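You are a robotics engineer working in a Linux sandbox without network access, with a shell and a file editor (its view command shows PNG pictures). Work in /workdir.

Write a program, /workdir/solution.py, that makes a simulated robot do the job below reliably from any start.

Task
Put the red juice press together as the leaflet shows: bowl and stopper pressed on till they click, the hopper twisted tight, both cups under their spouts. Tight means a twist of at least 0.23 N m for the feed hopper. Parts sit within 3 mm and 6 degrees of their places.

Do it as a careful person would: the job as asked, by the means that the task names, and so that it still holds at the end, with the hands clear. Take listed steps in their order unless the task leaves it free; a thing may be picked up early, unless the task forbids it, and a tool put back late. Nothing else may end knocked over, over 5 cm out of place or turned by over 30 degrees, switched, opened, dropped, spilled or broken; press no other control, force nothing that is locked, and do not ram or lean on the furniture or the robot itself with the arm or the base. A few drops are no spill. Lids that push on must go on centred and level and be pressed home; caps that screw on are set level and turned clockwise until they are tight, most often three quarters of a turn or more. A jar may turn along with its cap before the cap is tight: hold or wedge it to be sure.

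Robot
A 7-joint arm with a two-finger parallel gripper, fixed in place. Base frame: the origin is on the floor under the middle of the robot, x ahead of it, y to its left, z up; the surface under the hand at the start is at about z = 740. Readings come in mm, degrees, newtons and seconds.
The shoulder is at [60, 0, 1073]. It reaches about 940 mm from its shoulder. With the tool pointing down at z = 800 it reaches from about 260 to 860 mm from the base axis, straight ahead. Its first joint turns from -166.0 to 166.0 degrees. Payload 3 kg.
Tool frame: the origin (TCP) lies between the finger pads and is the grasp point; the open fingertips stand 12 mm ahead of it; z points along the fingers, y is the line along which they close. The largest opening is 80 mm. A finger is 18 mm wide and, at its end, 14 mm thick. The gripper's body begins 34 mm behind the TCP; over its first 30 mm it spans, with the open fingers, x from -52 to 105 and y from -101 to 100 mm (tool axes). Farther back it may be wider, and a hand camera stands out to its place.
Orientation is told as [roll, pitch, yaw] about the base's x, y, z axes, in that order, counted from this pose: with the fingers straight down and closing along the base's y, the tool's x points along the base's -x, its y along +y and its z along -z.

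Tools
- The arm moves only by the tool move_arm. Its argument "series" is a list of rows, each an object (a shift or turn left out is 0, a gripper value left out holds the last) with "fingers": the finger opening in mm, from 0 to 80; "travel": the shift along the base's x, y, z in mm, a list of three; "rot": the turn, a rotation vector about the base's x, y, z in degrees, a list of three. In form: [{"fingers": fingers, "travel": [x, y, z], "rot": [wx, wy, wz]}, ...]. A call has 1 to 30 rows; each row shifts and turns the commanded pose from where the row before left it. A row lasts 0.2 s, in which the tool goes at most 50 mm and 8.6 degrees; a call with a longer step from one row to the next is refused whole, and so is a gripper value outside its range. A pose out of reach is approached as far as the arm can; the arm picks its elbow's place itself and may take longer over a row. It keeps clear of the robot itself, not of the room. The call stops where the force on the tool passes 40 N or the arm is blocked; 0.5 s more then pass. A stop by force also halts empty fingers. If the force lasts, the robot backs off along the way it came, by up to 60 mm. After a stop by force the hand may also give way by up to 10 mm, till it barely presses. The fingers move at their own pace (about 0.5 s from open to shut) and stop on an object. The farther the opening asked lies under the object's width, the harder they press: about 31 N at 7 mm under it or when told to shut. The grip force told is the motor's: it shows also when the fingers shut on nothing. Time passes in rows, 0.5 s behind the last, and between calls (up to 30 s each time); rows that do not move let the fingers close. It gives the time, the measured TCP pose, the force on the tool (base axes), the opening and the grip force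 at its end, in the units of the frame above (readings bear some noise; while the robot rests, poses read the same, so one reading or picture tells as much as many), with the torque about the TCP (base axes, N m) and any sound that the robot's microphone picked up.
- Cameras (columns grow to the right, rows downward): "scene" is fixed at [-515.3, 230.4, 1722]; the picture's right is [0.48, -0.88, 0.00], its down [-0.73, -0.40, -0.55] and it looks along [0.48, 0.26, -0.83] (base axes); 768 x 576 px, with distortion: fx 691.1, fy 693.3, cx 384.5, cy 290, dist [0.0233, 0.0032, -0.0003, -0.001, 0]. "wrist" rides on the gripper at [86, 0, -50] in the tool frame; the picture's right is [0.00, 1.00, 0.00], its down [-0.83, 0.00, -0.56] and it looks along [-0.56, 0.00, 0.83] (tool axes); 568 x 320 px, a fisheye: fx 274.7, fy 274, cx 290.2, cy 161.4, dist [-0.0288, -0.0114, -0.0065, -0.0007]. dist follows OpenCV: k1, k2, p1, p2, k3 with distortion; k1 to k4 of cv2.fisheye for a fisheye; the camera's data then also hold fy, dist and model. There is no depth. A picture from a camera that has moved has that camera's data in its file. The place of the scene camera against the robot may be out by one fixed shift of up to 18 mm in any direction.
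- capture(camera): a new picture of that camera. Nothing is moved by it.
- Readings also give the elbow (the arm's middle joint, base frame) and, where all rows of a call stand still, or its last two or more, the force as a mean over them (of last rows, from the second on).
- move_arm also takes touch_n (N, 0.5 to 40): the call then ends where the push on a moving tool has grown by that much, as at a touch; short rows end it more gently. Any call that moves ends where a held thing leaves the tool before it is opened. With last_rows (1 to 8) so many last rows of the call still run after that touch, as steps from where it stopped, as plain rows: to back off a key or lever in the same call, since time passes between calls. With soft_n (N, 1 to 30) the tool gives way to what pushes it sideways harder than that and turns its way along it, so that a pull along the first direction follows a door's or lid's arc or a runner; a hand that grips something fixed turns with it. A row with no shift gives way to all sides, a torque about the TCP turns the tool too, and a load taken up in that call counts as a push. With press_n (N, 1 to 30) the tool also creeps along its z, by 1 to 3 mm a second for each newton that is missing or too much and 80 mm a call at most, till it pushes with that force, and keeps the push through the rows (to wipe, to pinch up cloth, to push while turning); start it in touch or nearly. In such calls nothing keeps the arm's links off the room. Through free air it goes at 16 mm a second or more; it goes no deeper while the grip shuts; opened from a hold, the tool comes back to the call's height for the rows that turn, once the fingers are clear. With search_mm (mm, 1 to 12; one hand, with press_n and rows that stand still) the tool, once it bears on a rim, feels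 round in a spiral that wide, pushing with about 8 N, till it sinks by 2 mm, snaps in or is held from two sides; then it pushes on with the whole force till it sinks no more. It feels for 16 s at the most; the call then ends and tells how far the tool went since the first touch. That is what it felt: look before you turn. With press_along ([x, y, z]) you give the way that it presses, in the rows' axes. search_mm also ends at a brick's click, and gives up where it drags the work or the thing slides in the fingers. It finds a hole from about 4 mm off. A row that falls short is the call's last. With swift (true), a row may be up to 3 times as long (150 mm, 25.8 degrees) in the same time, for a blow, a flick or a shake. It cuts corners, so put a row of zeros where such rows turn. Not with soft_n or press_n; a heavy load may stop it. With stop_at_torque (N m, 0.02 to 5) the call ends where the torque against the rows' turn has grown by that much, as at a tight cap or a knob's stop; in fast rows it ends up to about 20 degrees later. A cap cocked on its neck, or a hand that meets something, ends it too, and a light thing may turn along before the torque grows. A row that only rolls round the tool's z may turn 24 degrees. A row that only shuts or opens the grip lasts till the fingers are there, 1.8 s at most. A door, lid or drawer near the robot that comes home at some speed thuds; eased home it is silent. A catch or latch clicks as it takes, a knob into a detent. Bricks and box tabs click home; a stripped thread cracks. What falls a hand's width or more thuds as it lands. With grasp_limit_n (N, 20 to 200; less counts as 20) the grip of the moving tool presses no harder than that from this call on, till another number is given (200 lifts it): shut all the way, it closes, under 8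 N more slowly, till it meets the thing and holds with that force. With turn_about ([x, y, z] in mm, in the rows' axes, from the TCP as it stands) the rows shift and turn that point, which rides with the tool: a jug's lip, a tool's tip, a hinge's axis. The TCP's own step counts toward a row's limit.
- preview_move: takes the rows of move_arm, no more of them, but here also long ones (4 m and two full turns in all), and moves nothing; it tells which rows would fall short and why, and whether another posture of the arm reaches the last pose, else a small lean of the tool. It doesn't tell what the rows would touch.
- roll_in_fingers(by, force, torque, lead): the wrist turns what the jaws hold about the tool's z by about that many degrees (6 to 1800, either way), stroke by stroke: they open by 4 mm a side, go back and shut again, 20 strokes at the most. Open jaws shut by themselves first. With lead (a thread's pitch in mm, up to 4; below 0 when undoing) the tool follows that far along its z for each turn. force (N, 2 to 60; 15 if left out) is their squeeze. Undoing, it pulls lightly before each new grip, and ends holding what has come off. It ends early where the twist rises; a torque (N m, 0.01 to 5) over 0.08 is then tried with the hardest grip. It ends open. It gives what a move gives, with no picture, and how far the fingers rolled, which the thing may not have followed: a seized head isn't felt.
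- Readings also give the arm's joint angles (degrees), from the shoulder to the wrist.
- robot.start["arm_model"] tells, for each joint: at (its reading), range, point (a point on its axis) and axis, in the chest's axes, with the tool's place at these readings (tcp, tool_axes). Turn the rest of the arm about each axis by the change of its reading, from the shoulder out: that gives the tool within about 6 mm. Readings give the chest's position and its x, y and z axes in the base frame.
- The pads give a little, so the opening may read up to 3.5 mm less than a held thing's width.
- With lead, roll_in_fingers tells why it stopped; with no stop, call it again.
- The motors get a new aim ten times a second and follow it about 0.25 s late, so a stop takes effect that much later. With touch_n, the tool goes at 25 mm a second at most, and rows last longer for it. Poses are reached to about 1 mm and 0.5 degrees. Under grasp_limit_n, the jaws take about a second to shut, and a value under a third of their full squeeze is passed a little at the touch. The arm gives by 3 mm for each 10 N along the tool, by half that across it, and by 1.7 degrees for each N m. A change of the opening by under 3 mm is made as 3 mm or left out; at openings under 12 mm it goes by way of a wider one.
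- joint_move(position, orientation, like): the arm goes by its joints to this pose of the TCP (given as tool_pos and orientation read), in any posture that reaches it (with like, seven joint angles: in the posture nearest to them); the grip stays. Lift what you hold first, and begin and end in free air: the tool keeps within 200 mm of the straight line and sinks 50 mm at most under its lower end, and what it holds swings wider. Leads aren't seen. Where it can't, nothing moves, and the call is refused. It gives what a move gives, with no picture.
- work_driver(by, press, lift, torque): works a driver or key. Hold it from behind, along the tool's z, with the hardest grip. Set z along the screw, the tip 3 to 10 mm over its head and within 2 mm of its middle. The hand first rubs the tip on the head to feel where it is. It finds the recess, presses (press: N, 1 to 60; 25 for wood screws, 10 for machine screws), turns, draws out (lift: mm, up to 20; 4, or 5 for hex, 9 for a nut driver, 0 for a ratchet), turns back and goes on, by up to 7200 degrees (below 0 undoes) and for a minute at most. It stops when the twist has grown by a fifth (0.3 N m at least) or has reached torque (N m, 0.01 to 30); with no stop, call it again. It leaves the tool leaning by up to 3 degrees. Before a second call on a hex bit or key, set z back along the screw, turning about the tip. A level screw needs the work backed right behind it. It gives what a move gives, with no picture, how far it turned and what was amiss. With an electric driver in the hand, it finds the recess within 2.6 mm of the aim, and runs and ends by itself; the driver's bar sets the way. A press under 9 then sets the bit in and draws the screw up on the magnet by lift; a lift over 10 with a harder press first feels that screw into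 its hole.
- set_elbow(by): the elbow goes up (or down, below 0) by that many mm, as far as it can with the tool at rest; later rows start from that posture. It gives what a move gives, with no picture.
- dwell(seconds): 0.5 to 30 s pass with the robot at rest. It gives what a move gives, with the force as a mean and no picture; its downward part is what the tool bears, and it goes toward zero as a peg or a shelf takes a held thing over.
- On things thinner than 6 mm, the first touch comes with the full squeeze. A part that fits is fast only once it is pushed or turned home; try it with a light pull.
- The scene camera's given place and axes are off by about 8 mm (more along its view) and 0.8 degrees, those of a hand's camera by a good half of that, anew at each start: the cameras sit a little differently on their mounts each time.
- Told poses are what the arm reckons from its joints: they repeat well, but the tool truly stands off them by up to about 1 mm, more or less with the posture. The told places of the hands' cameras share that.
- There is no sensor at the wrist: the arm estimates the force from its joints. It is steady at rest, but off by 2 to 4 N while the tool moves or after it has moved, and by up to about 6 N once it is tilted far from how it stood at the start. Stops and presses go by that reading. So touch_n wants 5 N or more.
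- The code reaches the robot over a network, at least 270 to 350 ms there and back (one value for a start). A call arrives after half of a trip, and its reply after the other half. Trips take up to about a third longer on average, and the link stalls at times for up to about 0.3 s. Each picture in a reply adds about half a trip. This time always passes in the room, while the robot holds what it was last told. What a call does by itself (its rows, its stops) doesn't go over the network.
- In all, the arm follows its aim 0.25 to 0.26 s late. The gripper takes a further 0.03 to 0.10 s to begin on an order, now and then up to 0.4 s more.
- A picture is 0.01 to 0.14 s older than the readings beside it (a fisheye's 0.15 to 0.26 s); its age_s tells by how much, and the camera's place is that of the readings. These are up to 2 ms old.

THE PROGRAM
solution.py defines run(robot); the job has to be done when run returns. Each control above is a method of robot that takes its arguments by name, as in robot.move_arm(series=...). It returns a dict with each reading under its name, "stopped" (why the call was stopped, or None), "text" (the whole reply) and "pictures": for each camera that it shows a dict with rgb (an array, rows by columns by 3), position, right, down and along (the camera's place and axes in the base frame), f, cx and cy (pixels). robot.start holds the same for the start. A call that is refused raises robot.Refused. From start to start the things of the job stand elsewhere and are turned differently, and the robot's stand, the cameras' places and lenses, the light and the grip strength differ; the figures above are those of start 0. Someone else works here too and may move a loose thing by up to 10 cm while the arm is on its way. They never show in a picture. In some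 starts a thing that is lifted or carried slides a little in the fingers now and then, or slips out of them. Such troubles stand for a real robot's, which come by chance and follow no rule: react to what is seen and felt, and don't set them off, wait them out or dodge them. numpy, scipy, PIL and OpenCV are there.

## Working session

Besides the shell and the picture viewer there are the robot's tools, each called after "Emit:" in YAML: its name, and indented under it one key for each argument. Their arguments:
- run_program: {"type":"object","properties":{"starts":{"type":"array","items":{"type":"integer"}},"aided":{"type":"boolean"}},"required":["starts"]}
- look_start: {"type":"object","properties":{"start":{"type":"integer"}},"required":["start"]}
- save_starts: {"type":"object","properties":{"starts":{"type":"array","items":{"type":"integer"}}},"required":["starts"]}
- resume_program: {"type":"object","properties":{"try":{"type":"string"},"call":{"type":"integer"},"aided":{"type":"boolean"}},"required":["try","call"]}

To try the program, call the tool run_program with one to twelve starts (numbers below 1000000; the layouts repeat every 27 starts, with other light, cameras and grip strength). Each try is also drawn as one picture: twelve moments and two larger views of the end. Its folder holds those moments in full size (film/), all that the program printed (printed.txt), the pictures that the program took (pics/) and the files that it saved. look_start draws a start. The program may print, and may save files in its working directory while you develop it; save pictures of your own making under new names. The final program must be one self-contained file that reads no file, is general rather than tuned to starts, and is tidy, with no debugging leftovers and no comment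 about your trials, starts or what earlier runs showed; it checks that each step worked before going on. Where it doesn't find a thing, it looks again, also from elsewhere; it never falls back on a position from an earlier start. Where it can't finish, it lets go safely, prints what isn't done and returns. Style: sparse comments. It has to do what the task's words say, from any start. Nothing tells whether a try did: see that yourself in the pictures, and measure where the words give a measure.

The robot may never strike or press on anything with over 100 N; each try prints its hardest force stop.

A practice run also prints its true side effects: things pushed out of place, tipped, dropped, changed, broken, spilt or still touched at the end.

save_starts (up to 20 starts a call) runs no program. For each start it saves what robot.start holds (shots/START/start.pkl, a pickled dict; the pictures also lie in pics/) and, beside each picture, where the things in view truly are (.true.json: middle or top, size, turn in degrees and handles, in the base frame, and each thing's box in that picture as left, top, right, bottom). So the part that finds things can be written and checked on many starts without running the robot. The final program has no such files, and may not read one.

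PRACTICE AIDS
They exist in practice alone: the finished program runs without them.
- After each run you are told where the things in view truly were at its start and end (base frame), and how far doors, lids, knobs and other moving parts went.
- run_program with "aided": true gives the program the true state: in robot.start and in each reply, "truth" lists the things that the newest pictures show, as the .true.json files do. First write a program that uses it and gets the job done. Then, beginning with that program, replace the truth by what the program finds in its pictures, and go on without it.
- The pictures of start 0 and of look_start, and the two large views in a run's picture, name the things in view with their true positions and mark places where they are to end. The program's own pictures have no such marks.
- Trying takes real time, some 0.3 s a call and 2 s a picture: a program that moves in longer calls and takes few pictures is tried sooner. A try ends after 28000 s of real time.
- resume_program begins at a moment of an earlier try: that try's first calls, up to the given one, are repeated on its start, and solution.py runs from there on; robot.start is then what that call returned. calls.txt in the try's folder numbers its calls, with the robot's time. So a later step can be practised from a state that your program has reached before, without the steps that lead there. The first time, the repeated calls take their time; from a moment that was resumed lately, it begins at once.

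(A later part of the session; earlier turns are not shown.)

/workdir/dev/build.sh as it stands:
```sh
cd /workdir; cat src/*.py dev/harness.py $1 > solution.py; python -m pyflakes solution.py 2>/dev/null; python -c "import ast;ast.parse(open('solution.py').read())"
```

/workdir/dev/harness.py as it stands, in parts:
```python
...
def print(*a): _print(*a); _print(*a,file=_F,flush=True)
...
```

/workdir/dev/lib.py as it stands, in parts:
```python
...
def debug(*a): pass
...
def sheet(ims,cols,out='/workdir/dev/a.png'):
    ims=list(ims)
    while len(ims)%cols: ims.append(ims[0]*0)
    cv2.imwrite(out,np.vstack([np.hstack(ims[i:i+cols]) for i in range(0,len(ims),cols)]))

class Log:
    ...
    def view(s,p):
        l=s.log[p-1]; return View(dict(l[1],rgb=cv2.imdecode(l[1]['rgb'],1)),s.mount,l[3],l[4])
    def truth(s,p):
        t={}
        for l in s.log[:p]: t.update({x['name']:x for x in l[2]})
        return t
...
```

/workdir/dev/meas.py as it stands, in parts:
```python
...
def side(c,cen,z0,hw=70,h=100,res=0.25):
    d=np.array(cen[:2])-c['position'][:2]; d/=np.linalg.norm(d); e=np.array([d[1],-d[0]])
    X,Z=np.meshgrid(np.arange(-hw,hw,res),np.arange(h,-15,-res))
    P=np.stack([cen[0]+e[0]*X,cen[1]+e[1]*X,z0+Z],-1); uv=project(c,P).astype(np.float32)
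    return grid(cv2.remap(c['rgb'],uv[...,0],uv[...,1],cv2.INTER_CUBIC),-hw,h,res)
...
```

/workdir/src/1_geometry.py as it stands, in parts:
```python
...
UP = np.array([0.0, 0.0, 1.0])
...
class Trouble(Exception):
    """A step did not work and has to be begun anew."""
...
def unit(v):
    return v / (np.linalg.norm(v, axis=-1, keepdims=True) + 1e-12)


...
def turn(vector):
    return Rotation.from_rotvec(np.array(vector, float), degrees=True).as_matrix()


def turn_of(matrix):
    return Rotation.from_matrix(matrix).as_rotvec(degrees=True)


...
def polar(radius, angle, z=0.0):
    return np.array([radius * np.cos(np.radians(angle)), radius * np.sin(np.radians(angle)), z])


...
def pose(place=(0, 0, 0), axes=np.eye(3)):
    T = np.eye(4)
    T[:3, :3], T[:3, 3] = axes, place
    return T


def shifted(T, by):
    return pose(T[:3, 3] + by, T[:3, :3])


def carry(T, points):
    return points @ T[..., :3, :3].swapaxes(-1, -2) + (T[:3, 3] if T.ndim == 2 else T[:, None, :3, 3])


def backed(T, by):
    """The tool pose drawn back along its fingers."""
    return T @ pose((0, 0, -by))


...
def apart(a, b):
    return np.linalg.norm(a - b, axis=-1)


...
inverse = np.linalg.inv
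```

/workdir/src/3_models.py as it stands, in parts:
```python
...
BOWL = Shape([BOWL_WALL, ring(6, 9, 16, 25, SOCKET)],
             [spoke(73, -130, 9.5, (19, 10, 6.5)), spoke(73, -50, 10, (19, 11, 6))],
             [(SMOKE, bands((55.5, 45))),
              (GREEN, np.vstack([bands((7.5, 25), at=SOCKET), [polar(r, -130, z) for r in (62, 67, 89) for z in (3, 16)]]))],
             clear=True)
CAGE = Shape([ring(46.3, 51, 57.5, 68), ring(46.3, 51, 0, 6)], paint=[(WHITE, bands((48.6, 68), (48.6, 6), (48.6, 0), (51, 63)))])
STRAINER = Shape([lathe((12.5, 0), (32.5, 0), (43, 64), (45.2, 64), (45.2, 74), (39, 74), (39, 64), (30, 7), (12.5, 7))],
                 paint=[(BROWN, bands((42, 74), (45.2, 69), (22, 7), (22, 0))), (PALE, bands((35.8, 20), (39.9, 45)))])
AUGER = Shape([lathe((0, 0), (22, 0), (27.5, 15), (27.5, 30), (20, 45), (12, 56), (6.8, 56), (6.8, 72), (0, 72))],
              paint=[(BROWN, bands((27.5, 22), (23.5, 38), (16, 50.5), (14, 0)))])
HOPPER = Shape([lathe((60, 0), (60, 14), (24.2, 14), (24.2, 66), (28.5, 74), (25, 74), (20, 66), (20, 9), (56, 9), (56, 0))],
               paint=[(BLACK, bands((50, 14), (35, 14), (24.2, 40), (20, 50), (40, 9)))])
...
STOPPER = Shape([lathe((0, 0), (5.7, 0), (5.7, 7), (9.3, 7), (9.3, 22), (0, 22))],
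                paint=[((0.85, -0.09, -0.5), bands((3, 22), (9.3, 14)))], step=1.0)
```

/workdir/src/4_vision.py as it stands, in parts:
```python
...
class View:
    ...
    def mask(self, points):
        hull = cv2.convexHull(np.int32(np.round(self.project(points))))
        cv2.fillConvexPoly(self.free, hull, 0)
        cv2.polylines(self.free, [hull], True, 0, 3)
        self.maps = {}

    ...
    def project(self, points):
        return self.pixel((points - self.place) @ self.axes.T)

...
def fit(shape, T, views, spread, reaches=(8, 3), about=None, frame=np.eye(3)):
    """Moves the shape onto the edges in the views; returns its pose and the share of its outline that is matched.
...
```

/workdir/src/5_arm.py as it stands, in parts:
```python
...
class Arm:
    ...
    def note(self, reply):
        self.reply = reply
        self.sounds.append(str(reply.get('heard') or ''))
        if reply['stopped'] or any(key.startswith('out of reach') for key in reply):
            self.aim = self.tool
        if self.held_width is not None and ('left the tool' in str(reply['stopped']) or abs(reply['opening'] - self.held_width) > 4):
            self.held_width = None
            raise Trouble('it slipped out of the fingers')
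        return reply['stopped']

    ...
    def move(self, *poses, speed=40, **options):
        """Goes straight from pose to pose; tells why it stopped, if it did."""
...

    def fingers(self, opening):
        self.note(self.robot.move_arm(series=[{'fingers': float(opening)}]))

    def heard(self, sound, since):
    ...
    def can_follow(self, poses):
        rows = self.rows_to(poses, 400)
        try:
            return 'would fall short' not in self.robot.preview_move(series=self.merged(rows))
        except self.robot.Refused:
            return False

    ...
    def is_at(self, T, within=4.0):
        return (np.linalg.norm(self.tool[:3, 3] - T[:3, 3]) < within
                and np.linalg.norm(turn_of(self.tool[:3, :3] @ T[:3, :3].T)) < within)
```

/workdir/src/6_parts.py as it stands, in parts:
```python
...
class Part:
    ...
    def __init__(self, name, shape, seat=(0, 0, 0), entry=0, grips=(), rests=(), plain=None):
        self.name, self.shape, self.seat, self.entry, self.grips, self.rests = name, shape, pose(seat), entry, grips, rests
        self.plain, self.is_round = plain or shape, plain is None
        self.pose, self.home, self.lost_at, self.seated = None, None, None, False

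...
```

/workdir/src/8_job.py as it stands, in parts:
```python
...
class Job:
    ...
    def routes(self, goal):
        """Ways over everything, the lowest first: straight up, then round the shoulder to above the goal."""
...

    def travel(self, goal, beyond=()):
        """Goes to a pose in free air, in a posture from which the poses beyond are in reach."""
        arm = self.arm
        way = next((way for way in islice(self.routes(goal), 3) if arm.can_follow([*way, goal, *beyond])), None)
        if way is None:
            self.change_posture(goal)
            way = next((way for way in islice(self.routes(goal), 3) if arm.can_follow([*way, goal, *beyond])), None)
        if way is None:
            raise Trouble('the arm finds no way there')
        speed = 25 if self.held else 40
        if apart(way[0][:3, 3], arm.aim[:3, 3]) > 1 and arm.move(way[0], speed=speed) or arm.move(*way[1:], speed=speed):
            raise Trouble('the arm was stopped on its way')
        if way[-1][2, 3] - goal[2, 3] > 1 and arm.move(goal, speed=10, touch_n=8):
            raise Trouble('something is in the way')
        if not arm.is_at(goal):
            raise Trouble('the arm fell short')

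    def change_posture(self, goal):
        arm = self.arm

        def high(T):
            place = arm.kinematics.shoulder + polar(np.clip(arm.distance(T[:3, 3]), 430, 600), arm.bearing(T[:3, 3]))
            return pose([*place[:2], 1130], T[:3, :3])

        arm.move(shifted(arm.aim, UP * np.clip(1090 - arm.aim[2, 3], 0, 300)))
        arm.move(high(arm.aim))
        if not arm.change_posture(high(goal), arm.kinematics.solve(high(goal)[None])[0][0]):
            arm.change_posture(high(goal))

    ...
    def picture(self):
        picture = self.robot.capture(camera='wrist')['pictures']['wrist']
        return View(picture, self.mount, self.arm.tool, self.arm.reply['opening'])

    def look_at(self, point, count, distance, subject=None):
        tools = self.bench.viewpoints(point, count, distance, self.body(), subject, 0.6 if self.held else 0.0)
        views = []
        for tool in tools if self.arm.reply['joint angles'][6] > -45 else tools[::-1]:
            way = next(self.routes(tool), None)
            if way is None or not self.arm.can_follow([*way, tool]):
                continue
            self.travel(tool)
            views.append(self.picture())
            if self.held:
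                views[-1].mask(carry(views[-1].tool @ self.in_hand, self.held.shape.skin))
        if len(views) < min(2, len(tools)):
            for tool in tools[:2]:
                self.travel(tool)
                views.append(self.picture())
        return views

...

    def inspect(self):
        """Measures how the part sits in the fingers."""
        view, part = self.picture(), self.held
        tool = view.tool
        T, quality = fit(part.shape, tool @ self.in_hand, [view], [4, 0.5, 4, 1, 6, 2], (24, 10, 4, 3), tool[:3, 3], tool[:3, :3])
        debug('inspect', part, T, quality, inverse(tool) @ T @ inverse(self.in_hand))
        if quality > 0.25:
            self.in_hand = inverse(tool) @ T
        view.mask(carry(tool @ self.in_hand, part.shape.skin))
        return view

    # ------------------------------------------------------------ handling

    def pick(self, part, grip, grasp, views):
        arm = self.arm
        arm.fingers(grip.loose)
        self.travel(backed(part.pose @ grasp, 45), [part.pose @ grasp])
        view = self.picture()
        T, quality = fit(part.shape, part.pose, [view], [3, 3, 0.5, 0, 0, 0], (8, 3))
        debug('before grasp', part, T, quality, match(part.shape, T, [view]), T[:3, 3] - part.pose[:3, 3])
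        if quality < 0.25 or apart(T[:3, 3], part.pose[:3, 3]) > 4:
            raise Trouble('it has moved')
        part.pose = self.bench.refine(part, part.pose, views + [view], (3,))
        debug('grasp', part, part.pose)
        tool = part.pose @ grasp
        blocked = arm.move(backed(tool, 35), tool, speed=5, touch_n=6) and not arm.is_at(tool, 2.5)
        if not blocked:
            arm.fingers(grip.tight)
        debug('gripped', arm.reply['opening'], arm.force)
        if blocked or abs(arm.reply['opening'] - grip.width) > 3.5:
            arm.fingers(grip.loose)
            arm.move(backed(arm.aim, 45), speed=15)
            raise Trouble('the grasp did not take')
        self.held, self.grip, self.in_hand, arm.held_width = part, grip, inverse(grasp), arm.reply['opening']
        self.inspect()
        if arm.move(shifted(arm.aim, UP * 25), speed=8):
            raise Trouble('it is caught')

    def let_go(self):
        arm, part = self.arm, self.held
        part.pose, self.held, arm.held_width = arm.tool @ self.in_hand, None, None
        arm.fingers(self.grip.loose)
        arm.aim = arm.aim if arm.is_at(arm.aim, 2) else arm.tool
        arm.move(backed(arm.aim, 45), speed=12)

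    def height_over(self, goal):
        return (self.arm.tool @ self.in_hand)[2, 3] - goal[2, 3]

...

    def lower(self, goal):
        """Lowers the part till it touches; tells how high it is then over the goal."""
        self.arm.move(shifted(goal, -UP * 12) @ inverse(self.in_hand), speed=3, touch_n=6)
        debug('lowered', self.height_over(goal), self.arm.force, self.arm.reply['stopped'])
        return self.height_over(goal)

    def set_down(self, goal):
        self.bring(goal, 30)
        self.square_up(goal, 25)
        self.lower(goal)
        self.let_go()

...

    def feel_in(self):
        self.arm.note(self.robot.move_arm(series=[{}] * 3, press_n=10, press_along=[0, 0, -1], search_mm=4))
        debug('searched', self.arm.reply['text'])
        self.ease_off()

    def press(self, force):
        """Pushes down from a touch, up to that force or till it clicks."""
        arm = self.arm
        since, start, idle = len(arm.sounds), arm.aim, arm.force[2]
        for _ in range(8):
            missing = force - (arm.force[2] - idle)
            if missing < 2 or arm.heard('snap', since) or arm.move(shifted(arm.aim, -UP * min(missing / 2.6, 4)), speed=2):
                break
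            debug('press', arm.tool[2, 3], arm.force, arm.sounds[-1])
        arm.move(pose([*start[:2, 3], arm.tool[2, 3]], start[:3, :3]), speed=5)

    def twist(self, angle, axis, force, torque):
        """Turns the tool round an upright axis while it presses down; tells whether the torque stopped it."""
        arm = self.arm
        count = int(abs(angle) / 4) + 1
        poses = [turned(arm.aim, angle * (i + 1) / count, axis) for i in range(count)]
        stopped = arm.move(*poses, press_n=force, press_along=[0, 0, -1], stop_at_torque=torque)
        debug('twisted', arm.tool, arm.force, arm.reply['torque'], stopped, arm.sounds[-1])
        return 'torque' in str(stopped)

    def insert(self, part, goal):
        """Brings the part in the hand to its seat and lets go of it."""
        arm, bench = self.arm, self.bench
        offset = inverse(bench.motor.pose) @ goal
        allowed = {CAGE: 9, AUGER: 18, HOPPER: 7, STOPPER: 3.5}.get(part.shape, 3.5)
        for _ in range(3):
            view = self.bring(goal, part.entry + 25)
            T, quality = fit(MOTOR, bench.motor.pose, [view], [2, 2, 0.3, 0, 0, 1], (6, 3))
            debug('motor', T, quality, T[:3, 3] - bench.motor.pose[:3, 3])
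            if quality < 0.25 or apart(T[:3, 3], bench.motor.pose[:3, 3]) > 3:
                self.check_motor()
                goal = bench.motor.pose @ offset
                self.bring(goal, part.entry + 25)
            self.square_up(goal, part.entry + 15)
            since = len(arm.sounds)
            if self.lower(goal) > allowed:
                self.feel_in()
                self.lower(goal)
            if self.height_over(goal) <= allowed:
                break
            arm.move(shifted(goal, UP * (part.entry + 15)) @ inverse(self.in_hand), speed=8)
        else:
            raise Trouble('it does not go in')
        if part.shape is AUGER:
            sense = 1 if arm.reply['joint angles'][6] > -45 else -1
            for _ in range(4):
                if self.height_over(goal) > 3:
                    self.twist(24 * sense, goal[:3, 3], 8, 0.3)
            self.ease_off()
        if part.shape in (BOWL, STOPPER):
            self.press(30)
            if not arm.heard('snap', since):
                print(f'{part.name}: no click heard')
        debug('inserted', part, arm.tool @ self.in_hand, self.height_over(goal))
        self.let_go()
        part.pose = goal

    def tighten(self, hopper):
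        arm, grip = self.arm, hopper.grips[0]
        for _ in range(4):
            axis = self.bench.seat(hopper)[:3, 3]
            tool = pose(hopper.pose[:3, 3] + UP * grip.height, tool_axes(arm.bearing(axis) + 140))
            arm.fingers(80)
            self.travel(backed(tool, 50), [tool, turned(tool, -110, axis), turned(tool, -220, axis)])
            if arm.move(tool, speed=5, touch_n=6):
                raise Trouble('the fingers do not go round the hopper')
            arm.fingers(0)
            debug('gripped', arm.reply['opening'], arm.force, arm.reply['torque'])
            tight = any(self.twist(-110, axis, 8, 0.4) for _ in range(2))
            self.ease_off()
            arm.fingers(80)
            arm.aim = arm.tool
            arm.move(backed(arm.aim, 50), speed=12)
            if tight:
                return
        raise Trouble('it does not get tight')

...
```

```bash
cd /workdir; cat dev/harness.py dev/lib.py; cat runs/018_start26/printed.txt | tail -30; tail -40 runs/018_start26/calls.txt | cut -c1-260
```

```text
# ================= development harness (not part of the final program)
import pickle as _pk, time as _tm
_TN={'juice cup':'juice cup','pulp cup':'pulp cup','bowl':'juicing bowl','wiper cage':'wiper cage','strainer':'strainer basket','auger':'auger','hopper':'feed hopper','pusher':'pusher','stopper':'spout stopper','motor':'juicer motor'}
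_S={'truth':{},'log':[],'job':None,'t0':_tm.process_time(),'n':0,'events':[]}
_F=open('debug.txt','w'); _print=print
def print(*a): _print(*a); _print(*a,file=_F,flush=True)
def _dbg(*a): _print(*a,file=_F,flush=True)
def _fmt(a,part):
    if isinstance(a,Part): return a.name
    if isinstance(a,np.ndarray) and a.shape==(4,4):
        s=f'<{a[:3,3].round(1)} {turn_of(a[:3,:3]).round(1) if a[2,2]>0 else np.r_[yaw_and_swing(a[:3,:3])[0],yaw_and_swing(a[:3,:3])[1][:2]].round(1)}'
        t=_S['truth'].get(_TN[part.name]) if part is not None and part.name in _TN else None
        if t and a[2,3]>500:
            off={'motor':[0,-27,64],'bowl':[0,-11,41]}.get(part.name,part.shape.middle)
            s+=f" err{(carry(a,np.array(off,float))-t['centre']).round(1)} tilt {between(a[:3,2],UP):.0f}/{t['tilt']}"+(f" yaw {wrap(heading(a[:3,0])-t['yaw']):.1f}" if part.name in('motor','bowl') else '')
        return s+'>'
    if isinstance(a,np.ndarray): return str(a.round(2))
    if isinstance(a,(float,np.floating)): return f'{a:.2f}'
    return str(a)
def debug(*args):
    job=_S['job']; part=next((a for a in args if isinstance(a,Part)),job.bench.motor if args[0] in('motor','calibrated','check motor') else None)
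    _S['events'].append((len(_S['log']),[a.name if isinstance(a,Part) else a.copy() if isinstance(a,np.ndarray) else a for a in args],None if job.in_hand is None else job.in_hand.copy(),[(t.pose,t.home,t.seated) for t in (job.bench.motor,job.bench.leaflet,*job.bench.parts)],job.bench.area))
    _dbg(f"  [{_S['n']} p{len(_S['log'])} {job.arm.reply['time']:.0f}s c{_tm.process_time()-_S['t0']:.0f}]",*[_fmt(a,part) for a in args])
class _Spy:
    def __init__(s,robot): s._r=robot; s.start=robot.start; s.Refused=robot.Refused
    def __getattr__(s,name):
        f=getattr(s._r,name)
        def call(**kw):
            _S['n']+=1; r=f(**kw)
            if isinstance(r,dict):
                for t in r.get('truth',[]) or []: _S['truth'][t['name']]=t
                if name=='capture':
                    a=_S['job'].arm; c=r['pictures'][kw['camera']]
                    _S['log'].append((kw['camera'],dict(c,rgb=cv2.imencode('.png',c['rgb'])[1]),r.get('truth',[]),a.tool,a.reply['opening']))
                if r.get('heard'): _dbg('    HEARD',r['heard'],_S['n'])
                if r.get('stopped') and 'as much as' not in r['stopped']: _dbg('    STOP',r['stopped'][:90],_S['n'])
                if name=='joint_move': _dbg('    joint_move',r['joint angles'])
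                if name=='preview_move' and 'would fall short' in r: _dbg('    short:',str(r['would fall short'])[:150])
            return r
        return call
_run,_init=run,Job.__init__
def _init2(self,robot): _init(self,robot); _S['job']=self
Job.__init__=_init2
def run(robot):
    np.set_printoptions(suppress=True,linewidth=200)
    try: _run(_Spy(robot))
    finally: _pk.dump((_S['log'],_S['events'],_S['job'].mount,{k:v for k,v in robot.start.items() if k!='pictures'}),open('log2.pkl','wb'))
import glob,pickle,sys,time,os
_src=''.join(open(f).read() for f in sorted(glob.glob('/workdir/src/*.py')))
exec(compile(_src,'solution','exec'))
def debug(*a): pass
np.set_printoptions(suppress=True,precision=2,linewidth=200)
NAMES={'juicer motor':MOTOR,'juice cup':JUICE_CUP,'pulp cup':PULP_CUP,'juicing bowl':BOWL,'wiper cage':CAGE,'strainer basket':STRAINER,'auger':AUGER,'feed hopper':HOPPER,'pusher':PUSHER,'spout stopper':STOPPER,'juicer leaflet':LEAFLET}
def tpose(t):
    R=rz(t['yaw']); c=np.array(t['centre']); off={'juicer motor':[0,27,0],'juicing bowl':[0,11,0]}.get(t['name'],[0,0,0])
    c=c+R@off; c[2]=t['foot_top_z'][0]; return pose(c,R)
def loadlog(f,mount=None):
    log,st=pickle.load(open(f,'rb')); mount=np.zeros(6) if mount is None else mount; truth={}
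    for l in log: truth.update({t['name']:t for t in l[2]})
    return [(l[0],View(l[1],mount,l[3],l[4])) for l in log if l[1]['model']=='fisheye'],truth,mount,st
def draw(v,items,k=2,gain=1.3):
    im=np.clip(v.lens['rgb'][...,::-1]*gain*(0.6+0.4*v.free[...,None]),0,255).astype(np.uint8); im=cv2.resize(im,None,fx=k,fy=k,interpolation=cv2.INTER_CUBIC)
    for sh,T,*col in items:
        p,_=sh.outline(carry(inverse(T),v.place))
        for u in v.project(carry(T,p)): cv2.circle(im,tuple(int(a) for a in np.round(((u+.5)*k-.5)*8)),6,col[0] if col else (255,0,255),-1,cv2.LINE_AA,3)
    return np.ascontiguousarray(im[::-1,::-1])
def sheet(ims,cols,out='/workdir/dev/a.png'):
    ims=list(ims)
    while len(ims)%cols: ims.append(ims[0]*0)
    cv2.imwrite(out,np.vstack([np.hstack(ims[i:i+cols]) for i in range(0,len(ims),cols)]))

class Log:
    def __init__(s,run):
        s.log,s.events,s.mount,s.start=pickle.load(open(f'/workdir/runs/{run}/log2.pkl','rb'))
    def view(s,p):
        l=s.log[p-1]; return View(dict(l[1],rgb=cv2.imdecode(l[1]['rgb'],1)),s.mount,l[3],l[4])
    def truth(s,p):
        t={}
        for l in s.log[:p]: t.update({x['name']:x for x in l[2]})
        return t
    def bench(s,p,which=-1):
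        e=[e for e in s.events if e[0]<=p][which]; b=Bench(Kinematics(s.start)); b.area=e[4]
        for t,(T,h,sd) in zip((b.motor,b.leaflet,*b.parts),e[3]): t.pose,t.home,t.seated=T,h,sd
        return b
pulp cup: it slipped out of the fingers
bowl: the grasp did not take
hopper: the arm fell short
hopper: the arm fell short
hopper: the arm fell short
hopper: the arm fell short
hopper: the arm fell short
hopper: the arm fell short
hopper: the arm fell short
hopper: the arm fell short
hopper: the arm fell short
hopper: the arm fell short
Not done: hopper, pusher, stopper
376 574.8 s move_arm
377 575.2 s capture
378 575.8 s preview_move
379 576.1 s preview_move
380 579.4 s move_arm
381 579.7 s capture
382 580.3 s preview_move
383 580.7 s preview_move
384 584.1 s move_arm
385 584.5 s capture
386 585.5 s preview_move
387 585.9 s preview_move
388 589.0 s move_arm
389 589.7 s preview_move
390 590.0 s preview_move
391 591.1 s move_arm
392 591.5 s preview_move
393 591.9 s preview_move
394 592.9 s move_arm
395 593.4 s preview_move
396 593.7 s preview_move
397 594.7 s move_arm
398 595.1 s preview_move
399 595.5 s preview_move
400 596.6 s move_arm
401 597.0 s preview_move
402 597.5 s preview_move
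403 598.6 s move_arm
404 599.0 s preview_move
405 599.3 s preview_move
406 600.4 s move_arm
407 600.8 s preview_move
408 601.1 s preview_move
409 602.2 s move_arm
410 602.6 s preview_move
411 603.0 s preview_move
412 604.0 s move_arm
413 604.5 s preview_move
414 604.8 s preview_move
415 605.9 s move_arm
```

```bash
cd /workdir; ls runs/018_start26; grep -n "" runs/018_start26/debug.txt | tail -32 | cut -c1-260
```

```text
calls.txt
debug.txt
film
film.png
log2.pkl
pics
printed.txt
solution.py
103:  [321 p70 480s c40] motor <[366.8 483.2 739.3] [-0.  -0.  37.3] err[ 1.2  0.7 -0.7] tilt 0/0 yaw 0.3> 0.46 [0.73 0.3  0.1 ]
104:  [324 p70 491s c40] lowered 1.09 [-0.9 -1.3 -3.3] stopped in row 3: the force on the tool changed by as much as was asked; the commanded pose now lies on the row's line, as far along as the tool got
105:  [324 p70 491s c40] inserted strainer <[365.6 481.7 843.3] [   0.1   -0.3 -112.7] err[ 0.4 -0.2 -0.7] tilt 0/0> 1.09
106:  [338 p73 506s c41] check motor <[366.2 483.1 739.1] [-0.  -0.  37.3] err[ 0.6  0.6 -0.9] tilt 0/0 yaw 0.3> 0.45
107:  [338 p73 506s c41] verify strainer <[368.1 482.3 841.6] [ 0.3  0.4 37.3] err[ 0.4  0.2 -1.4] tilt 1/0> 0.43 [ 1.89 -0.77 -0.47] 0.52 0.19
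108:  [351 p76 524s c43] locate auger <[524.  281.  747.8] [-0.  0. -0.] err[-0.  -0.  -0.2] tilt 0/0> 0.21
109:  [351 p76 524s c44] plan True 66 0.00 0.00 <[524.  281.  817.8] [75. -0.  0.]> <[366.2 483.1 920.1] [112.3   0.   -0. ]>
110:  [355 p77 533s c44] before grasp auger <[523.8 280.  747.7] [-0.  0. -0.] err[-0.2 -1.  -0.3] tilt 0/0> 0.45 0.16 [-0.15 -1.   -0.09]
111:  [355 p77 533s c44] grasp auger <[523.9 280.6 747.8] [-0.  0. -0.] err[-0.1 -0.4 -0.2] tilt 0/0>
112:  [357 p77 538s c44] gripped 13.50 [ 0.7 -0.9 -3.7]
113:  [358 p78 538s c44] inspect auger <[523.7 277.9 746.5] [-3.9 -0.2  0.2] err[ 1.6 -0.7 -1.6] tilt 4/1> 0.46 <[-2.4 -0.4  1.1] [ 1.1  4.  -0.3]>
114:  [364 p79 549s c44] inspect auger <[361.5 481.3 943.2] [-0.3  2.  36.8] err[-0.3 -1.1 -1.8] tilt 2/4> 0.52 <[-0.4  0.6 -0.3] [-1.9  0.5  0.2]>
115:  [364 p79 549s c44] motor <[366.8 482.2 739.2] [-0.  -0.  37.2] err[ 1.2 -0.3 -0.8] tilt 0/0 yaw 0.2> 0.38 [ 0.63 -0.88  0.08]
116:  [366 p79 556s c44] lowered 17.42 [-1.5 -0.8 -1.2] stopped in row 25: the force on the tool changed by as much as was asked; the commanded pose now lies on the row's line, as far along as the tool got
117:  [367 p79 559s c44] twisted <[365.9 480.9 937.9] [87.8  4.6 -1.4]> [ 5.1 -0.1  7.5] [0.24, 0.19, 0.06] None 
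118:  [368 p79 561s c44] twisted <[363.9 481.2 927.8] [64.   3.5 -2.8]> [ 2.   1.1 -2.6] [-0.11, 0.23, 0.17] None 
119:  [369 p79 564s c44] twisted <[364.3 482.2 924.5] [40.4  2.4 -4. ]> [-0.5 -4.7  7.5] [0.22, 0.08, 0.17] None 
120:  [370 p79 567s c44] twisted <[363.1 483.  924.5] [16.2  0.7 -4.5]> [-1.8 -3.7  5.1] [0.2, 0.21, 0.16] None 
121:  [371 p79 568s c44] inserted auger <[365.8 484.3 853.9] [  0.2   0.3 -58.7] err[-0.2  1.1 -1.1] tilt 0/1> 3.83
122:  [385 p82 584s c44] check motor <[366.3 482.7 739.1] [-0.  -0.  37.3] err[ 0.6  0.2 -0.9] tilt 0/0 yaw 0.3> 0.45
123:  [385 p82 584s c45] verify auger <[366.5 482.3 852. ] [-0.2 -0.2 37.3] err[ 0.4 -0.7 -3. ] tilt 0/0> 0.30 [ 0.27 -0.41  1.87] 0.27 0.10
124:hopper: the arm fell short
125:hopper: the arm fell short
126:hopper: the arm fell short
127:hopper: the arm fell short
128:hopper: the arm fell short
129:hopper: the arm fell short
130:hopper: the arm fell short
131:hopper: the arm fell short
132:hopper: the arm fell short
133:hopper: the arm fell short
134:Not done: hopper, pusher, stopper
```

```bash
cd /workdir; sed -n 14,60p runs/018_start26/debug.txt | cut -c1-330
```

```text
  [69 p18 91s c19] plan True 57 0.00 0.00 <[104.9 568.  804.5] [150.  -0.  -0.]> <[361.6 376.4 808.5] [112.3   0.   -0. ]>
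  [74 p19 100s c19] before grasp juice cup <[105.8 567.8 748. ] [0. 0. 0.] err[ 0.8 -0.2  0. ] tilt 0/0> 0.58 0.31 [ 0.95 -0.25  0.55]
  [74 p19 100s c19] grasp juice cup <[105.2 568.  747.5] [ 0. -0.  0.] err[ 0.2 -0.  -0.5] tilt 0/0>
  [76 p19 106s c19] gripped 55.70 [-0.6 -0.4 -1.6]
  [77 p20 106s c19] inspect juice cup <[105.5 568.4 748.7] [ 0.4  1.  -0.1] err[ 1.1 -0.9  0.7] tilt 1/0> 0.49 <[-0.2 -0.  -1.8] [-0.1 -1.  -0. ]>
  [83 p21 118s c20] inspect juice cup <[363.6 376.2 782.5] [  0.2   0.1 -37.6] err[ 0.6 -0.9  0.5] tilt 0/1> 0.53 <[ 0.2  0.  -0.1] [ 0.   0.1 -0. ]>
  [83 p21 118s c20] motor <[366.1 482.8 739.6] [-0.  -0.  37.3] err[ 0.5  0.3 -0.4] tilt 0/0 yaw 0.3> 0.53 [ 0.04 -0.09  0.14]
  [85 p21 123s c20] lowered 6.51 [ 1.2 -1.6 -1.7] stopped in row 7: the force on the tool changed by as much as was asked; the commanded pose now lies on the row's line, as far along as the tool got
  [86 p21 140s c20] searched time: 140.5
tool_pos: [362.4, 369.2, 808.5]
orientation: [-1.2, 0.7, 115.6]
ft_force: [2.2, 0.0, 4.5]
mean force: [0.41, -0.48, 4.88]
torque: [0.18, -0.17, -0.05]
opening: 55.3
grasp_force: 34.8
joint angles: [3.6, 26.2, 41.6, 138.8, -43.5, 26.7, -33.5]
elbow: [250.8, 66.9, 1328.9]
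joints allow a turn about the tool's z of: [230.0, -190.0]
the tool went since the first touch: [-0.7, -7.0, 0.4]
chest position: [-0.1, -0.1, 1073.0]
chest axes: [[1.0, 0.0, 0.0], [0.0, 1.0, 0.0001], [0.0, -0.0001, 1.0]]
  [88 p21 143s c20] lowered 2.32 [ 3.6  2.8 -0.3] stopped in row 2: the force on the tool changed by as much as was asked; the commanded pose now lies on the row's line, as far along as the tool got
  [88 p21 143s c20] inserted juice cup <[363.4 370.6 753.8] [  1.3  -0.6 -34.4] err[ 1.8 -3.1 -0.2] tilt 1/4> 2.32
  [103 p24 162s c20] check motor <[366.1 483.  739.4] [-0.  -0.  37.3] err[ 0.5  0.5 -0.6] tilt 0/0 yaw 0.3> 0.63
  [103 p24 162s c20] verify juice cup <[362.3 377.  751.6] [-0.2 -0.1 37.3] err[ 0.2  0.1 -0.4] tilt 0/0> 0.49 [0.57 0.44 0.2 ] 0.24 0.29
  [115 p27 178s c21] locate pulp cup <[434.7 218.7 747.4] [ 0. -0. -0.] err[ 0.7 -0.3 -0.6] tilt 0/0> 0.31
  [115 p27 178s c22] plan True 49 0.00 5.00 <[434.7 218.7 796.4] [45.  -3.5  3.5]> <[469.9 458.9 800.4] [ 7.3 -0.6  5. ]>
  [120 p28 188s c22] before grasp pulp cup <[434.6 218.6 747.6] [ 0. -0. -0.] err[ 0.6 -0.4 -0.4] tilt 0/0> 0.62 0.22 [-0.08 -0.13  0.15]
  [120 p28 188s c22] grasp pulp cup <[434.7 218.7 747.5] [ 0. -0. -0.] err[ 0.7 -0.3 -0.5] tilt 0/0>
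  [122 p28 193s c22] gripped 55.30 [-0.3 -0.7 -2.2]
  [123 p29 193s c22] inspect pulp cup <[433.2 217.6 745.9] [-1.3  2.  -0.6] err[ 0.5 -0.6 -2.2] tilt 2/0> 0.41 <[-2.3 -0.2 -0.2] [0.3 2.  0.1]>
    STOP stopped in row 4: the held thing left the tool; the commanded pose is now the measured one 126
pulp cup: it slipped out of the fingers
  [144 p33 220s c24] search pulp cup <[425.  219.7 747.8] [0. 0. 0.] err[-0.  -0.3 -0.2] tilt 0/0> 0.34
  [156 p36 236s c26] locate pulp cup <[425.1 219.7 747.5] [ 0. -0.  0.] err[ 0.1 -0.3 -0.5] tilt 0/0> 0.29
  [156 p36 236s c26] plan True 49 0.00 5.00 <[425.1 219.7 796.5] [30.  -2.5  4.3]> <[469.9 458.9 800.4] [ 7.3 -0.6  5. ]>
  [161 p37 245s c26] before grasp pulp cup <[425.  219.5 747.5] [ 0. -0.  0.] err[ 0.  -0.5 -0.5] tilt 0/0> 0.65 0.23 [-0.07 -0.15  0.06]
  [161 p37 245s c26] grasp pulp cup <[425.1 219.6 747.5] [ 0. -0.  0.] err[ 0.1 -0.4 -0.5] tilt 0/0>
  [163 p37 251s c26] gripped 55.70 [ 0.4 -0.1 -0.7]
  [164 p38 251s c27] inspect pulp cup <[423.5 217.5 745. ] [-1.3  2.9  0.1] err[ 0.3 -0.7 -3. ] tilt 3/0> 0.43 <[-0.9  0.   2.8] [-0.3  3.3 -0. ]>
  [170 p39 263s c27] inspect pulp cup <[472.6 457.5 786.6] [  1.   -3.6 -22.5] err[ 0.3 -0.7 -0.5] tilt 4/3> 0.65 <[ 1.3 -0.1 -2.7] [ 0.  -3.7  0. ]>
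  [170 p39 263s c27] motor <[366.8 483.3 739.6] [-0.  -0.  37.2] err[ 1.1  0.8 -0.4] tilt 0/0 yaw 0.2> 0.62 [0.62 0.33 0.21]
  [172 p39 268s c27] lowered 0.70 [-0.6  0.3 -0.1] stopped in row 10: the force on the tool changed by as much as was asked; the commanded pose now lies on the row's line, as far along as the tool got
  [172 p39 268s c27] inserted pulp cup <[470.4 457.8 752.1] [  0.3   0.  -22.8] err[ 0.4 -0.4  0.1] tilt 0/1> 0.70
  [187 p42 283s c27] check motor <[366.3 482.9 739.2] [-0.  -0.  37.3] err[ 0.6  0.4 -0.8] tilt 0/0 yaw 0.3> 0.59
  [187 p42 283s c27] verify pulp cup <[469.8 458.4 750.5] [ 0.4  0.2 37.3] err[-0.1  0.2 -1.5] tilt 0/0> 0.53 [-0.29 -0.44 -0.69] 0.41 0.24
```

```bash
cd /workdir; cat > dev/t8.py <<'E'
exec(open('/workdir/dev/lib.py').read())
L=Log('018_start26')
ims=[]
for p in (76,77,78,79,80,82):
    v=L.view(p); t=L.truth(p)['auger']; print(p,t['centre'],t['tilt'],t['yaw'],t['size'])
    c=np.array(t['centre'],float); u=v.project(c[None])[0]
    im=np.clip(v.lens['rgb'][...,::-1]*1.8,0,255).astype(np.uint8)
    s=int(274*60/np.linalg.norm(c-v.place))
    M=np.float32([[-200/s,0,200+u[0]*200/s],[0,-200/s,200+u[1]*200/s]])
    ims.append(cv2.warpAffine(im,M,(400,400),flags=cv2.INTER_CUBIC))
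sheet(ims,3)
E
python dev/t8.py
```

```text
76 [524.0, 281.0, 784.0] 0 37.0 [60.0, 60.0, 72.0]
77 [524.0, 281.0, 784.0] 0 37.0 [60.0, 60.0, 72.0]
78 [522.0, 281.0, 784.0] 1 38.0 [60.0, 60.0, 72.0]
79 [363.0, 483.0, 981.0] 4 74.0 [60.0, 60.0, 72.0]
80 [366.0, 483.0, 891.0] 0 21.0 [60.0, 60.0, 72.0]
82 [366.0, 483.0, 891.0] 0 21.0 [60.0, 60.0, 72.0]
```

View /workdir/dev/a.png

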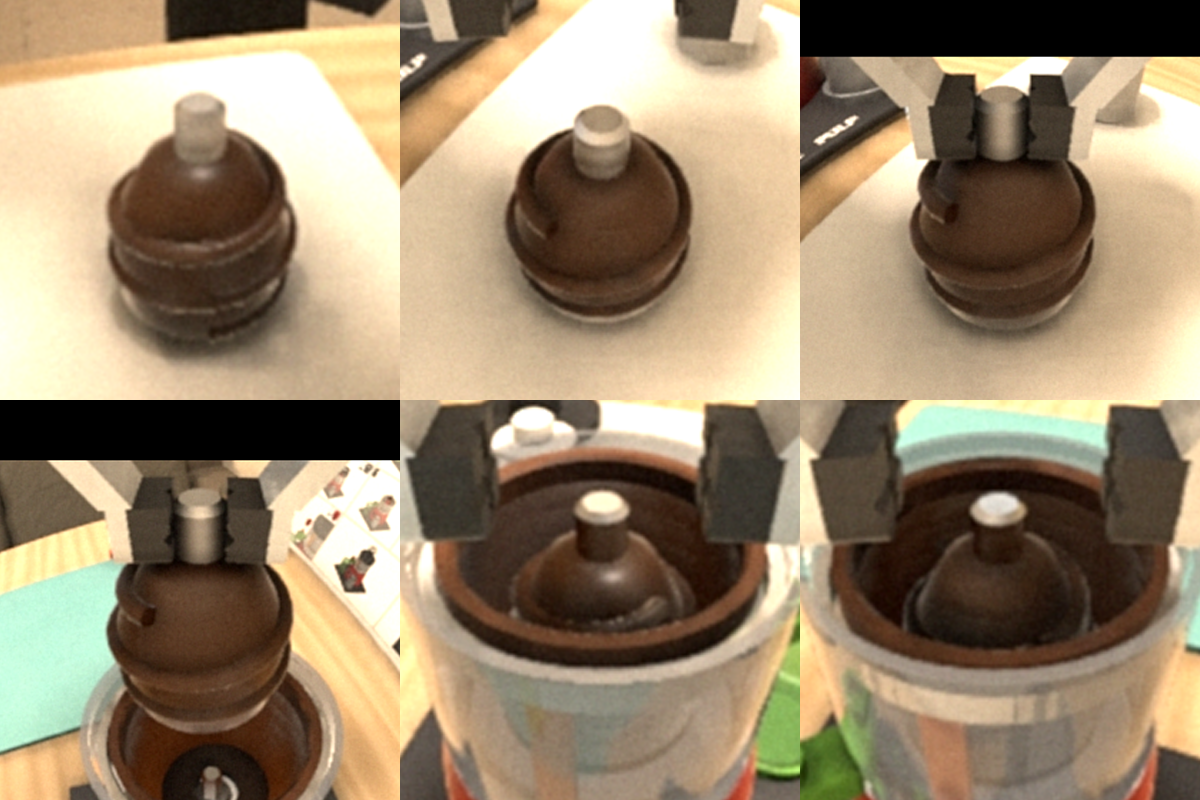

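```bash
cd /workdir; python - <<'E'
import re
p='src/5_arm.py'; s=open(p).read()
s=s.replace("abs(reply['opening'] - self.held_width) > 4)","abs(reply['opening'] - self.held_width) > 2.8)")
s=s.replace('''    def fingers(self, opening):
        self.note(self.robot.move_arm(series=[{'fingers': float(opening)}]))
''','''    def touch(self, place, speed, force=6):
        """Goes straight for the place, without turning; tells whether something stopped it."""
        start, way = self.aim, unit(place - self.aim[:3, 3])
        stopped = self.move(pose(place, start[:3, :3]), speed=speed, touch_n=force)
        if "row's line" in str(stopped):
            self.aim = shifted(start, way * (way @ (self.tool - start)[:3, 3]))
        return bool(stopped)

    def sync(self, tool):
        """In free air the tool stands at its aim, so a reading corrects what is known of that."""
        share = 0.5 if self.is_at(self.aim, 1.5) else 1.0
        spin = turn(share * turn_of(tool[:3, :3] @ self.aim[:3, :3].T))
        self.aim = pose((self.aim + share * (tool - self.aim))[:3, 3], spin @ self.aim[:3, :3])

    def fingers(self, opening):
        """Moves the fingers and waits till they rest."""
        for _ in range(4):
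            before = self.reply['opening']
            self.note(self.robot.move_arm(series=[{'fingers': float(opening)}]))
            if min(abs(self.reply['opening'] - before), abs(self.reply['opening'] - opening)) < 0.6:
                break
''')
open(p,'w').write(s)

p='src/8_job.py'; s=open(p).read()
a=s.index("    def travel(self, goal"); b=s.index("    def change_posture(self, goal)")
s=s[:a]+'''    def way_to(self, goal, beyond=()):
        return next((way for way in islice(self.routes(goal), 3) if self.arm.can_follow([*way, goal, *beyond])), None)

    def follow(self, way, goal):
        arm, speed = self.arm, 25 if self.held else 40
        if apart(way[0][:3, 3], arm.aim[:3, 3]) > 1 and arm.move(way[0], speed=speed) or arm.move(*way[1:], speed=speed):
            raise Trouble('the arm was stopped on its way')
        arm.sync(arm.tool)
        if way[-1][2, 3] - goal[2, 3] > 1 or not arm.is_at(goal, 3):
            if arm.move(goal, speed=10, touch_n=8):
                raise Trouble('something is in the way')
            arm.sync(arm.tool)
        if not arm.is_at(goal, 4):
            raise Trouble('the arm fell short')

    def travel(self, goal, beyond=()):
        """Goes to a pose in free air, in a posture from which the poses beyond are in reach."""
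        way = self.way_to(goal, beyond)
        if way is None:
            self.change_posture(goal)
            way = self.way_to(goal, beyond)
        if way is None:
            raise Trouble('the arm finds no way there')
        self.follow(way, goal)

'''+s[b:]
s=s.replace('''            way = next(self.routes(tool), None)
            if way is None or not self.arm.can_follow([*way, tool]):
                continue
            self.travel(tool)
''','''            way = self.way_to(tool)
            if way is None:
                continue
            self.follow(way, tool)
''')
a=s.index("    def inspect(self)"); b=s.index("    # ------------------------------------------------------------ handling")
s=s[:a]+'''    def inspect(self):
        """Measures how the part sits in the fingers; it is taken to have stayed there unless it clearly has not."""
        view, part = self.picture(), self.held
        tool = view.tool
        self.arm.sync(tool)
        placing = tool @ self.in_hand, [view]
        T, quality = fit(part.shape, *placing, [0.4, 0.15, 0.15, 0.1, 0.2, 0.3], (3, 3), tool[:3, 3], tool[:3, :3])
        slid, better = fit(part.shape, *placing, [4, 0.5, 4, 1, 6, 2], (24, 10, 4, 3), tool[:3, 3], tool[:3, :3])
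        debug('inspect', part, T, quality, inverse(tool) @ T @ inverse(self.in_hand), slid, better, inverse(tool) @ slid @ inverse(self.in_hand))
        self.in_hand = inverse(tool) @ (slid if better > max(0.25, 1.2 * quality + 0.02) else T)
        view.mask(carry(tool @ self.in_hand, part.shape.skin))
        return view

'''+s[b:]
s=s.replace('''        view = self.picture()
        T, quality = fit(part.shape, part.pose, [view], [3, 3, 0.5, 0, 0, 0], (8, 3))
''','''        view = self.picture()
        debug('aim', (view.tool - arm.aim)[:3, 3], (arm.tool - arm.aim)[:3, 3])
        arm.sync(view.tool)
        T, quality = fit(part.shape, part.pose, [view], [3, 3, 0.5, 0, 0, 0], (8, 3))
''')
s=s.replace('''        blocked = arm.move(backed(tool, 35), tool, speed=5, touch_n=6) and not arm.is_at(tool, 2.5)
''','''        arm.move(backed(tool, 38), speed=5)
        blocked = arm.touch(tool[:3, 3], 5) and not arm.is_at(tool, 2.5)
''')
s=s.replace('''        self.inspect()
        if arm.move(shifted(arm.aim, UP * 25), speed=8):
            raise Trouble('it is caught')
''','''        if arm.move(shifted(arm.aim, UP * 25), speed=8):
            raise Trouble('it is caught')
        self.inspect()
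''')
s=s.replace('''        arm.aim = arm.aim if arm.is_at(arm.aim, 2) else arm.tool
''','''        arm.sync(arm.tool)
''')
a=s.index("    def lower(self, goal)"); b=s.index("    def set_down(self")
s=s[:a]+'''    def lower(self, goal, force=6):
        """Lowers the part till it touches; tells how high it is then over the goal."""
        self.arm.touch(self.arm.aim[:3, 3] - UP * (self.height_over(goal) + 12), 3, force)
        debug('lowered', self.height_over(goal), self.arm.force, bool(self.arm.reply['stopped']))
        return self.height_over(goal)

'''+s[b:]
a=s.index("    def feel_in(self)"); b=s.index("    def press(self")
s=s[:a]+'''    def feel_in(self, goal, allowed):
        """Lowers the part to its seat; where it meets a rim, it is lifted and tried a little to the side."""
        arm, middle = self.arm, self.arm.aim
        height = self.lower(goal)
        if height > allowed:
            height = self.lower(goal, 9)
        for radius, angle in product((1.4, 2.8), (0, 180, 60, 240, 120, 300)):
            if height <= allowed or height < self.held.rim - 3:
                break
            arm.move(shifted(arm.aim, UP * 4), pose([*(middle[:3, 3] + polar(radius, angle))[:2], arm.aim[2, 3] + 4], middle[:3, :3]), speed=5)
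            height = self.lower(goal)
        return height <= allowed

'''+s[b:]
s=s.replace('''            if self.lower(goal) > allowed:
                self.feel_in()
                self.lower(goal)
            if self.height_over(goal) <= allowed:
                break
''','''            if self.feel_in(goal, allowed):
                break
''')
s=s.replace("allowed = {CAGE: 9, AUGER: 18, HOPPER: 7, STOPPER: 3.5}.get(part.shape, 3.5)","allowed = {CAGE: 9, AUGER: 19, HOPPER: 6, STOPPER: 3.2}.get(part.shape, 2.8)")
s=s.replace('''            for _ in range(4):
                if self.height_over(goal) > 3:
                    self.twist(24 * sense, goal[:3, 3], 8, 0.3)
''','''            for angle in (24, 24, 24, 24, -24, -24):
                if self.height_over(goal) > 1.8:
                    self.twist(angle * sense, (arm.aim @ self.in_hand)[:3, 3], 8, 0.3)
                    debug('auger', self.height_over(goal))
''')
s=s.replace('''            if arm.move(tool, speed=5, touch_n=6):
                raise Trouble('the fingers do not go round the hopper')
''','''            arm.move(backed(tool, 45))
            if arm.touch(tool[:3, 3], 5):
                raise Trouble('the fingers do not go round the hopper')
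''')
s=s.replace("count = int(abs(angle) / 4) + 1","count = int(abs(angle) / 3) + 1").replace("any(self.twist(-110, axis, 8, 0.4) for _ in range(2))","any(self.twist(-74, axis, 8, 0.4) for _ in range(3))")
open(p,'w').write(s)
p='src/6_parts.py'; s=open(p).read()
s=s.replace("self.plain, self.is_round = plain or shape, plain is None","self.plain, self.is_round = plain or shape, plain is None\n        self.rim = {BOWL: 2, STRAINER: 4, AUGER: 17}.get(shape, entry)")
open(p,'w').write(s)
E
sh dev/build.sh; grep -n "truth" runs/018_start26/printed.txt | head -2
```

```text
(no output)
```

Emit:
run_program:
  starts: [26,28,33,36]
  aided: true

```text
start 26: the program ran to its end; ended at 789 s after 469 calls; force stops 0; side effects: none; picture: runs/019_start26/film.png
truly, at the start (base frame, mm): juicer motor middle [382.0, 461.0, 804.0], turned 37.0 degrees; juice cup middle [105.0, 568.0, 784.0], turned -151.0 degrees; pulp cup middle [434.0, 219.0, 784.0], turned 62.0 degrees; wiper cage middle [14.0, 709.0, 782.0], turned 6.0 degrees; strainer basket middle [635.0, 202.0, 785.0], turned -138.0 degrees; auger middle [524.0, 281.0, 784.0], turned 37.0 degrees; pusher middle [610.0, 386.0, 788.0], turned 128.0 degrees; juicing bowl middle [300.0, 709.0, 789.0], turned 34.0 degrees; feed hopper middle [742.0, 320.0, 785.0], turned 90.0 degrees; spout stopper middle [93.0, 795.0, 759.0], turned 105.0 degrees
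truly, at the end (base frame, mm): juicer motor middle [382.0, 461.0, 804.0], turned 37.0 degrees; juice cup middle [361.0, 377.0, 788.0], turned -159.0 degrees; pusher middle [365.0, 483.0, 967.0], turned 175.0 degrees; juicing bowl middle [354.0, 485.0, 879.0], turned -100.0 degrees; feed hopper middle [365.0, 483.0, 948.0], turned 81.0 degrees; teal draining board middle [151.0, 674.0, 744.0], turned -47.0 degrees; juicer leaflet middle [493.0, 880.0, 873.0], turned -48.0 degrees
pusher: it slipped out of the fingers
stopper: no click heard
The juice press is assembled.

start 28: the program ran to its end; ended at 1065 s after 629 calls; force stops 0; side effects: none; picture: runs/019_start28/film.png
truly, at the start (base frame, mm): juicer motor middle [453.0, 462.0, 804.0], turned 135.0 degrees; juice cup middle [84.0, 489.0, 784.0], turned 140.0 degrees; pulp cup middle [442.0, 181.0, 784.0], turned -49.0 degrees; wiper cage middle [47.0, 610.0, 782.0], turned 60.0 degrees; strainer basket middle [566.0, 90.0, 785.0], turned -142.0 degrees; auger middle [534.0, 269.0, 784.0], turned 160.0 degrees; pusher middle [614.0, 352.0, 788.0], turned 162.0 degrees; juicing bowl middle [204.0, 729.0, 789.0], turned 61.0 degrees; feed hopper middle [759.0, 192.0, 784.0], turned 99.0 degrees; spout stopper middle [363.0, 592.0, 751.0], turned -51.0 degrees; white draining board middle [585.0, 193.0, 744.0], turned -49.0 degrees
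truly, at the end (base frame, mm): juicer motor middle [453.0, 462.0, 804.0], turned 135.0 degrees; juice cup middle [541.0, 453.0, 788.0], turned 35.0 degrees; pulp cup middle [444.0, 549.0, 788.0], turned -3.0 degrees; pusher middle [448.0, 443.0, 971.0], turned -59.0 degrees; juicing bowl middle [449.0, 451.0, 882.0], turned 136.0 degrees; feed hopper middle [446.0, 443.0, 952.0], turned -96.0 degrees; juicer leaflet middle [487.0, 772.0, 873.0], turned -47.0 degrees; teal draining board middle [149.0, 633.0, 744.0], turned -42.0 degrees
strainer: it has moved
stopper: it does not go in
stopper: no click heard
The juice press is assembled.

start 33: the program ran to its end; ended at 730 s after 433 calls; force stops 0; side effects: none; picture: runs/019_start33/film.png
truly, at the start (base frame, mm): juicer motor middle [393.0, 493.0, 804.0], turned -45.0 degrees; juice cup middle [98.0, 555.0, 784.0], turned 27.0 degrees; pulp cup middle [460.0, 216.0, 784.0], turned -38.0 degrees; wiper cage middle [14.0, 720.0, 782.0], turned -1.0 degrees; strainer basket middle [648.0, 224.0, 785.0], turned -157.0 degrees; auger middle [479.0, 322.0, 784.0], turned 116.0 degrees; pusher middle [582.0, 369.0, 788.0], turned 47.0 degrees; juicing bowl middle [202.0, 795.0, 789.0], turned 103.0 degrees; feed hopper middle [811.0, 299.0, 783.0], turned -87.0 degrees; spout stopper middle [210.0, 531.0, 759.0], turned 88.0 degrees; teal draining board middle [165.0, 672.0, 744.0], turned -48.0 degrees
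truly, at the end (base frame, mm): juicer motor middle [393.0, 493.0, 804.0], turned -45.0 degrees; juice cup middle [307.0, 503.0, 788.0], turned 42.0 degrees; pulp cup middle [403.0, 407.0, 788.0], turned -143.0 degrees; pusher middle [412.0, 512.0, 967.0], turned 1.0 degrees; juicing bowl middle [421.0, 520.0, 879.0], turned 130.0 degrees; feed hopper middle [412.0, 512.0, 948.0], turned 133.0 degrees; white draining board middle [615.0, 275.0, 744.0], turned -46.0 degrees
stopper: no click heard
The juice press is assembled.

start 36: the program ran to its end; ended at 994 s after 573 calls; force stops 0; side effects: none; picture: runs/019_start36/film.png
truly, at the start (base frame, mm): juicer motor middle [359.0, 587.0, 804.0], turned -40.0 degrees; juice cup middle [30.0, 595.0, 784.0], turned 111.0 degrees; pulp cup middle [347.0, 361.0, 784.0], turned -25.0 degrees; wiper cage middle [16.0, 756.0, 782.0], turned 83.0 degrees; strainer basket middle [538.0, 188.0, 785.0], turned 6.0 degrees; auger middle [448.0, 407.0, 784.0], turned -152.0 degrees; pusher middle [522.0, 468.0, 788.0], turned -3.0 degrees; juicing bowl middle [174.0, 844.0, 789.0], turned -66.0 degrees; feed hopper middle [718.0, 425.0, 783.0], turned 49.0 degrees; spout stopper middle [194.0, 693.0, 759.0], turned -81.0 degrees
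truly, at the end (base frame, mm): juicer motor middle [359.0, 587.0, 804.0], turned -40.0 degrees; juice cup middle [271.0, 589.0, 788.0], turned 100.0 degrees; pulp cup middle [375.0, 502.0, 788.0], turned 162.0 degrees; pusher middle [376.0, 608.0, 967.0], turned -44.0 degrees; juicing bowl middle [364.0, 608.0, 879.0], turned -94.0 degrees; feed hopper middle [375.0, 607.0, 948.0], turned 16.0 degrees; white draining board middle [538.0, 343.0, 744.0], turned -53.0 degrees; juicer leaflet middle [423.0, 937.0, 873.0], turned -37.0 degrees
auger: it does not go in
stopper: no click heard
The juice press is assembled.
```

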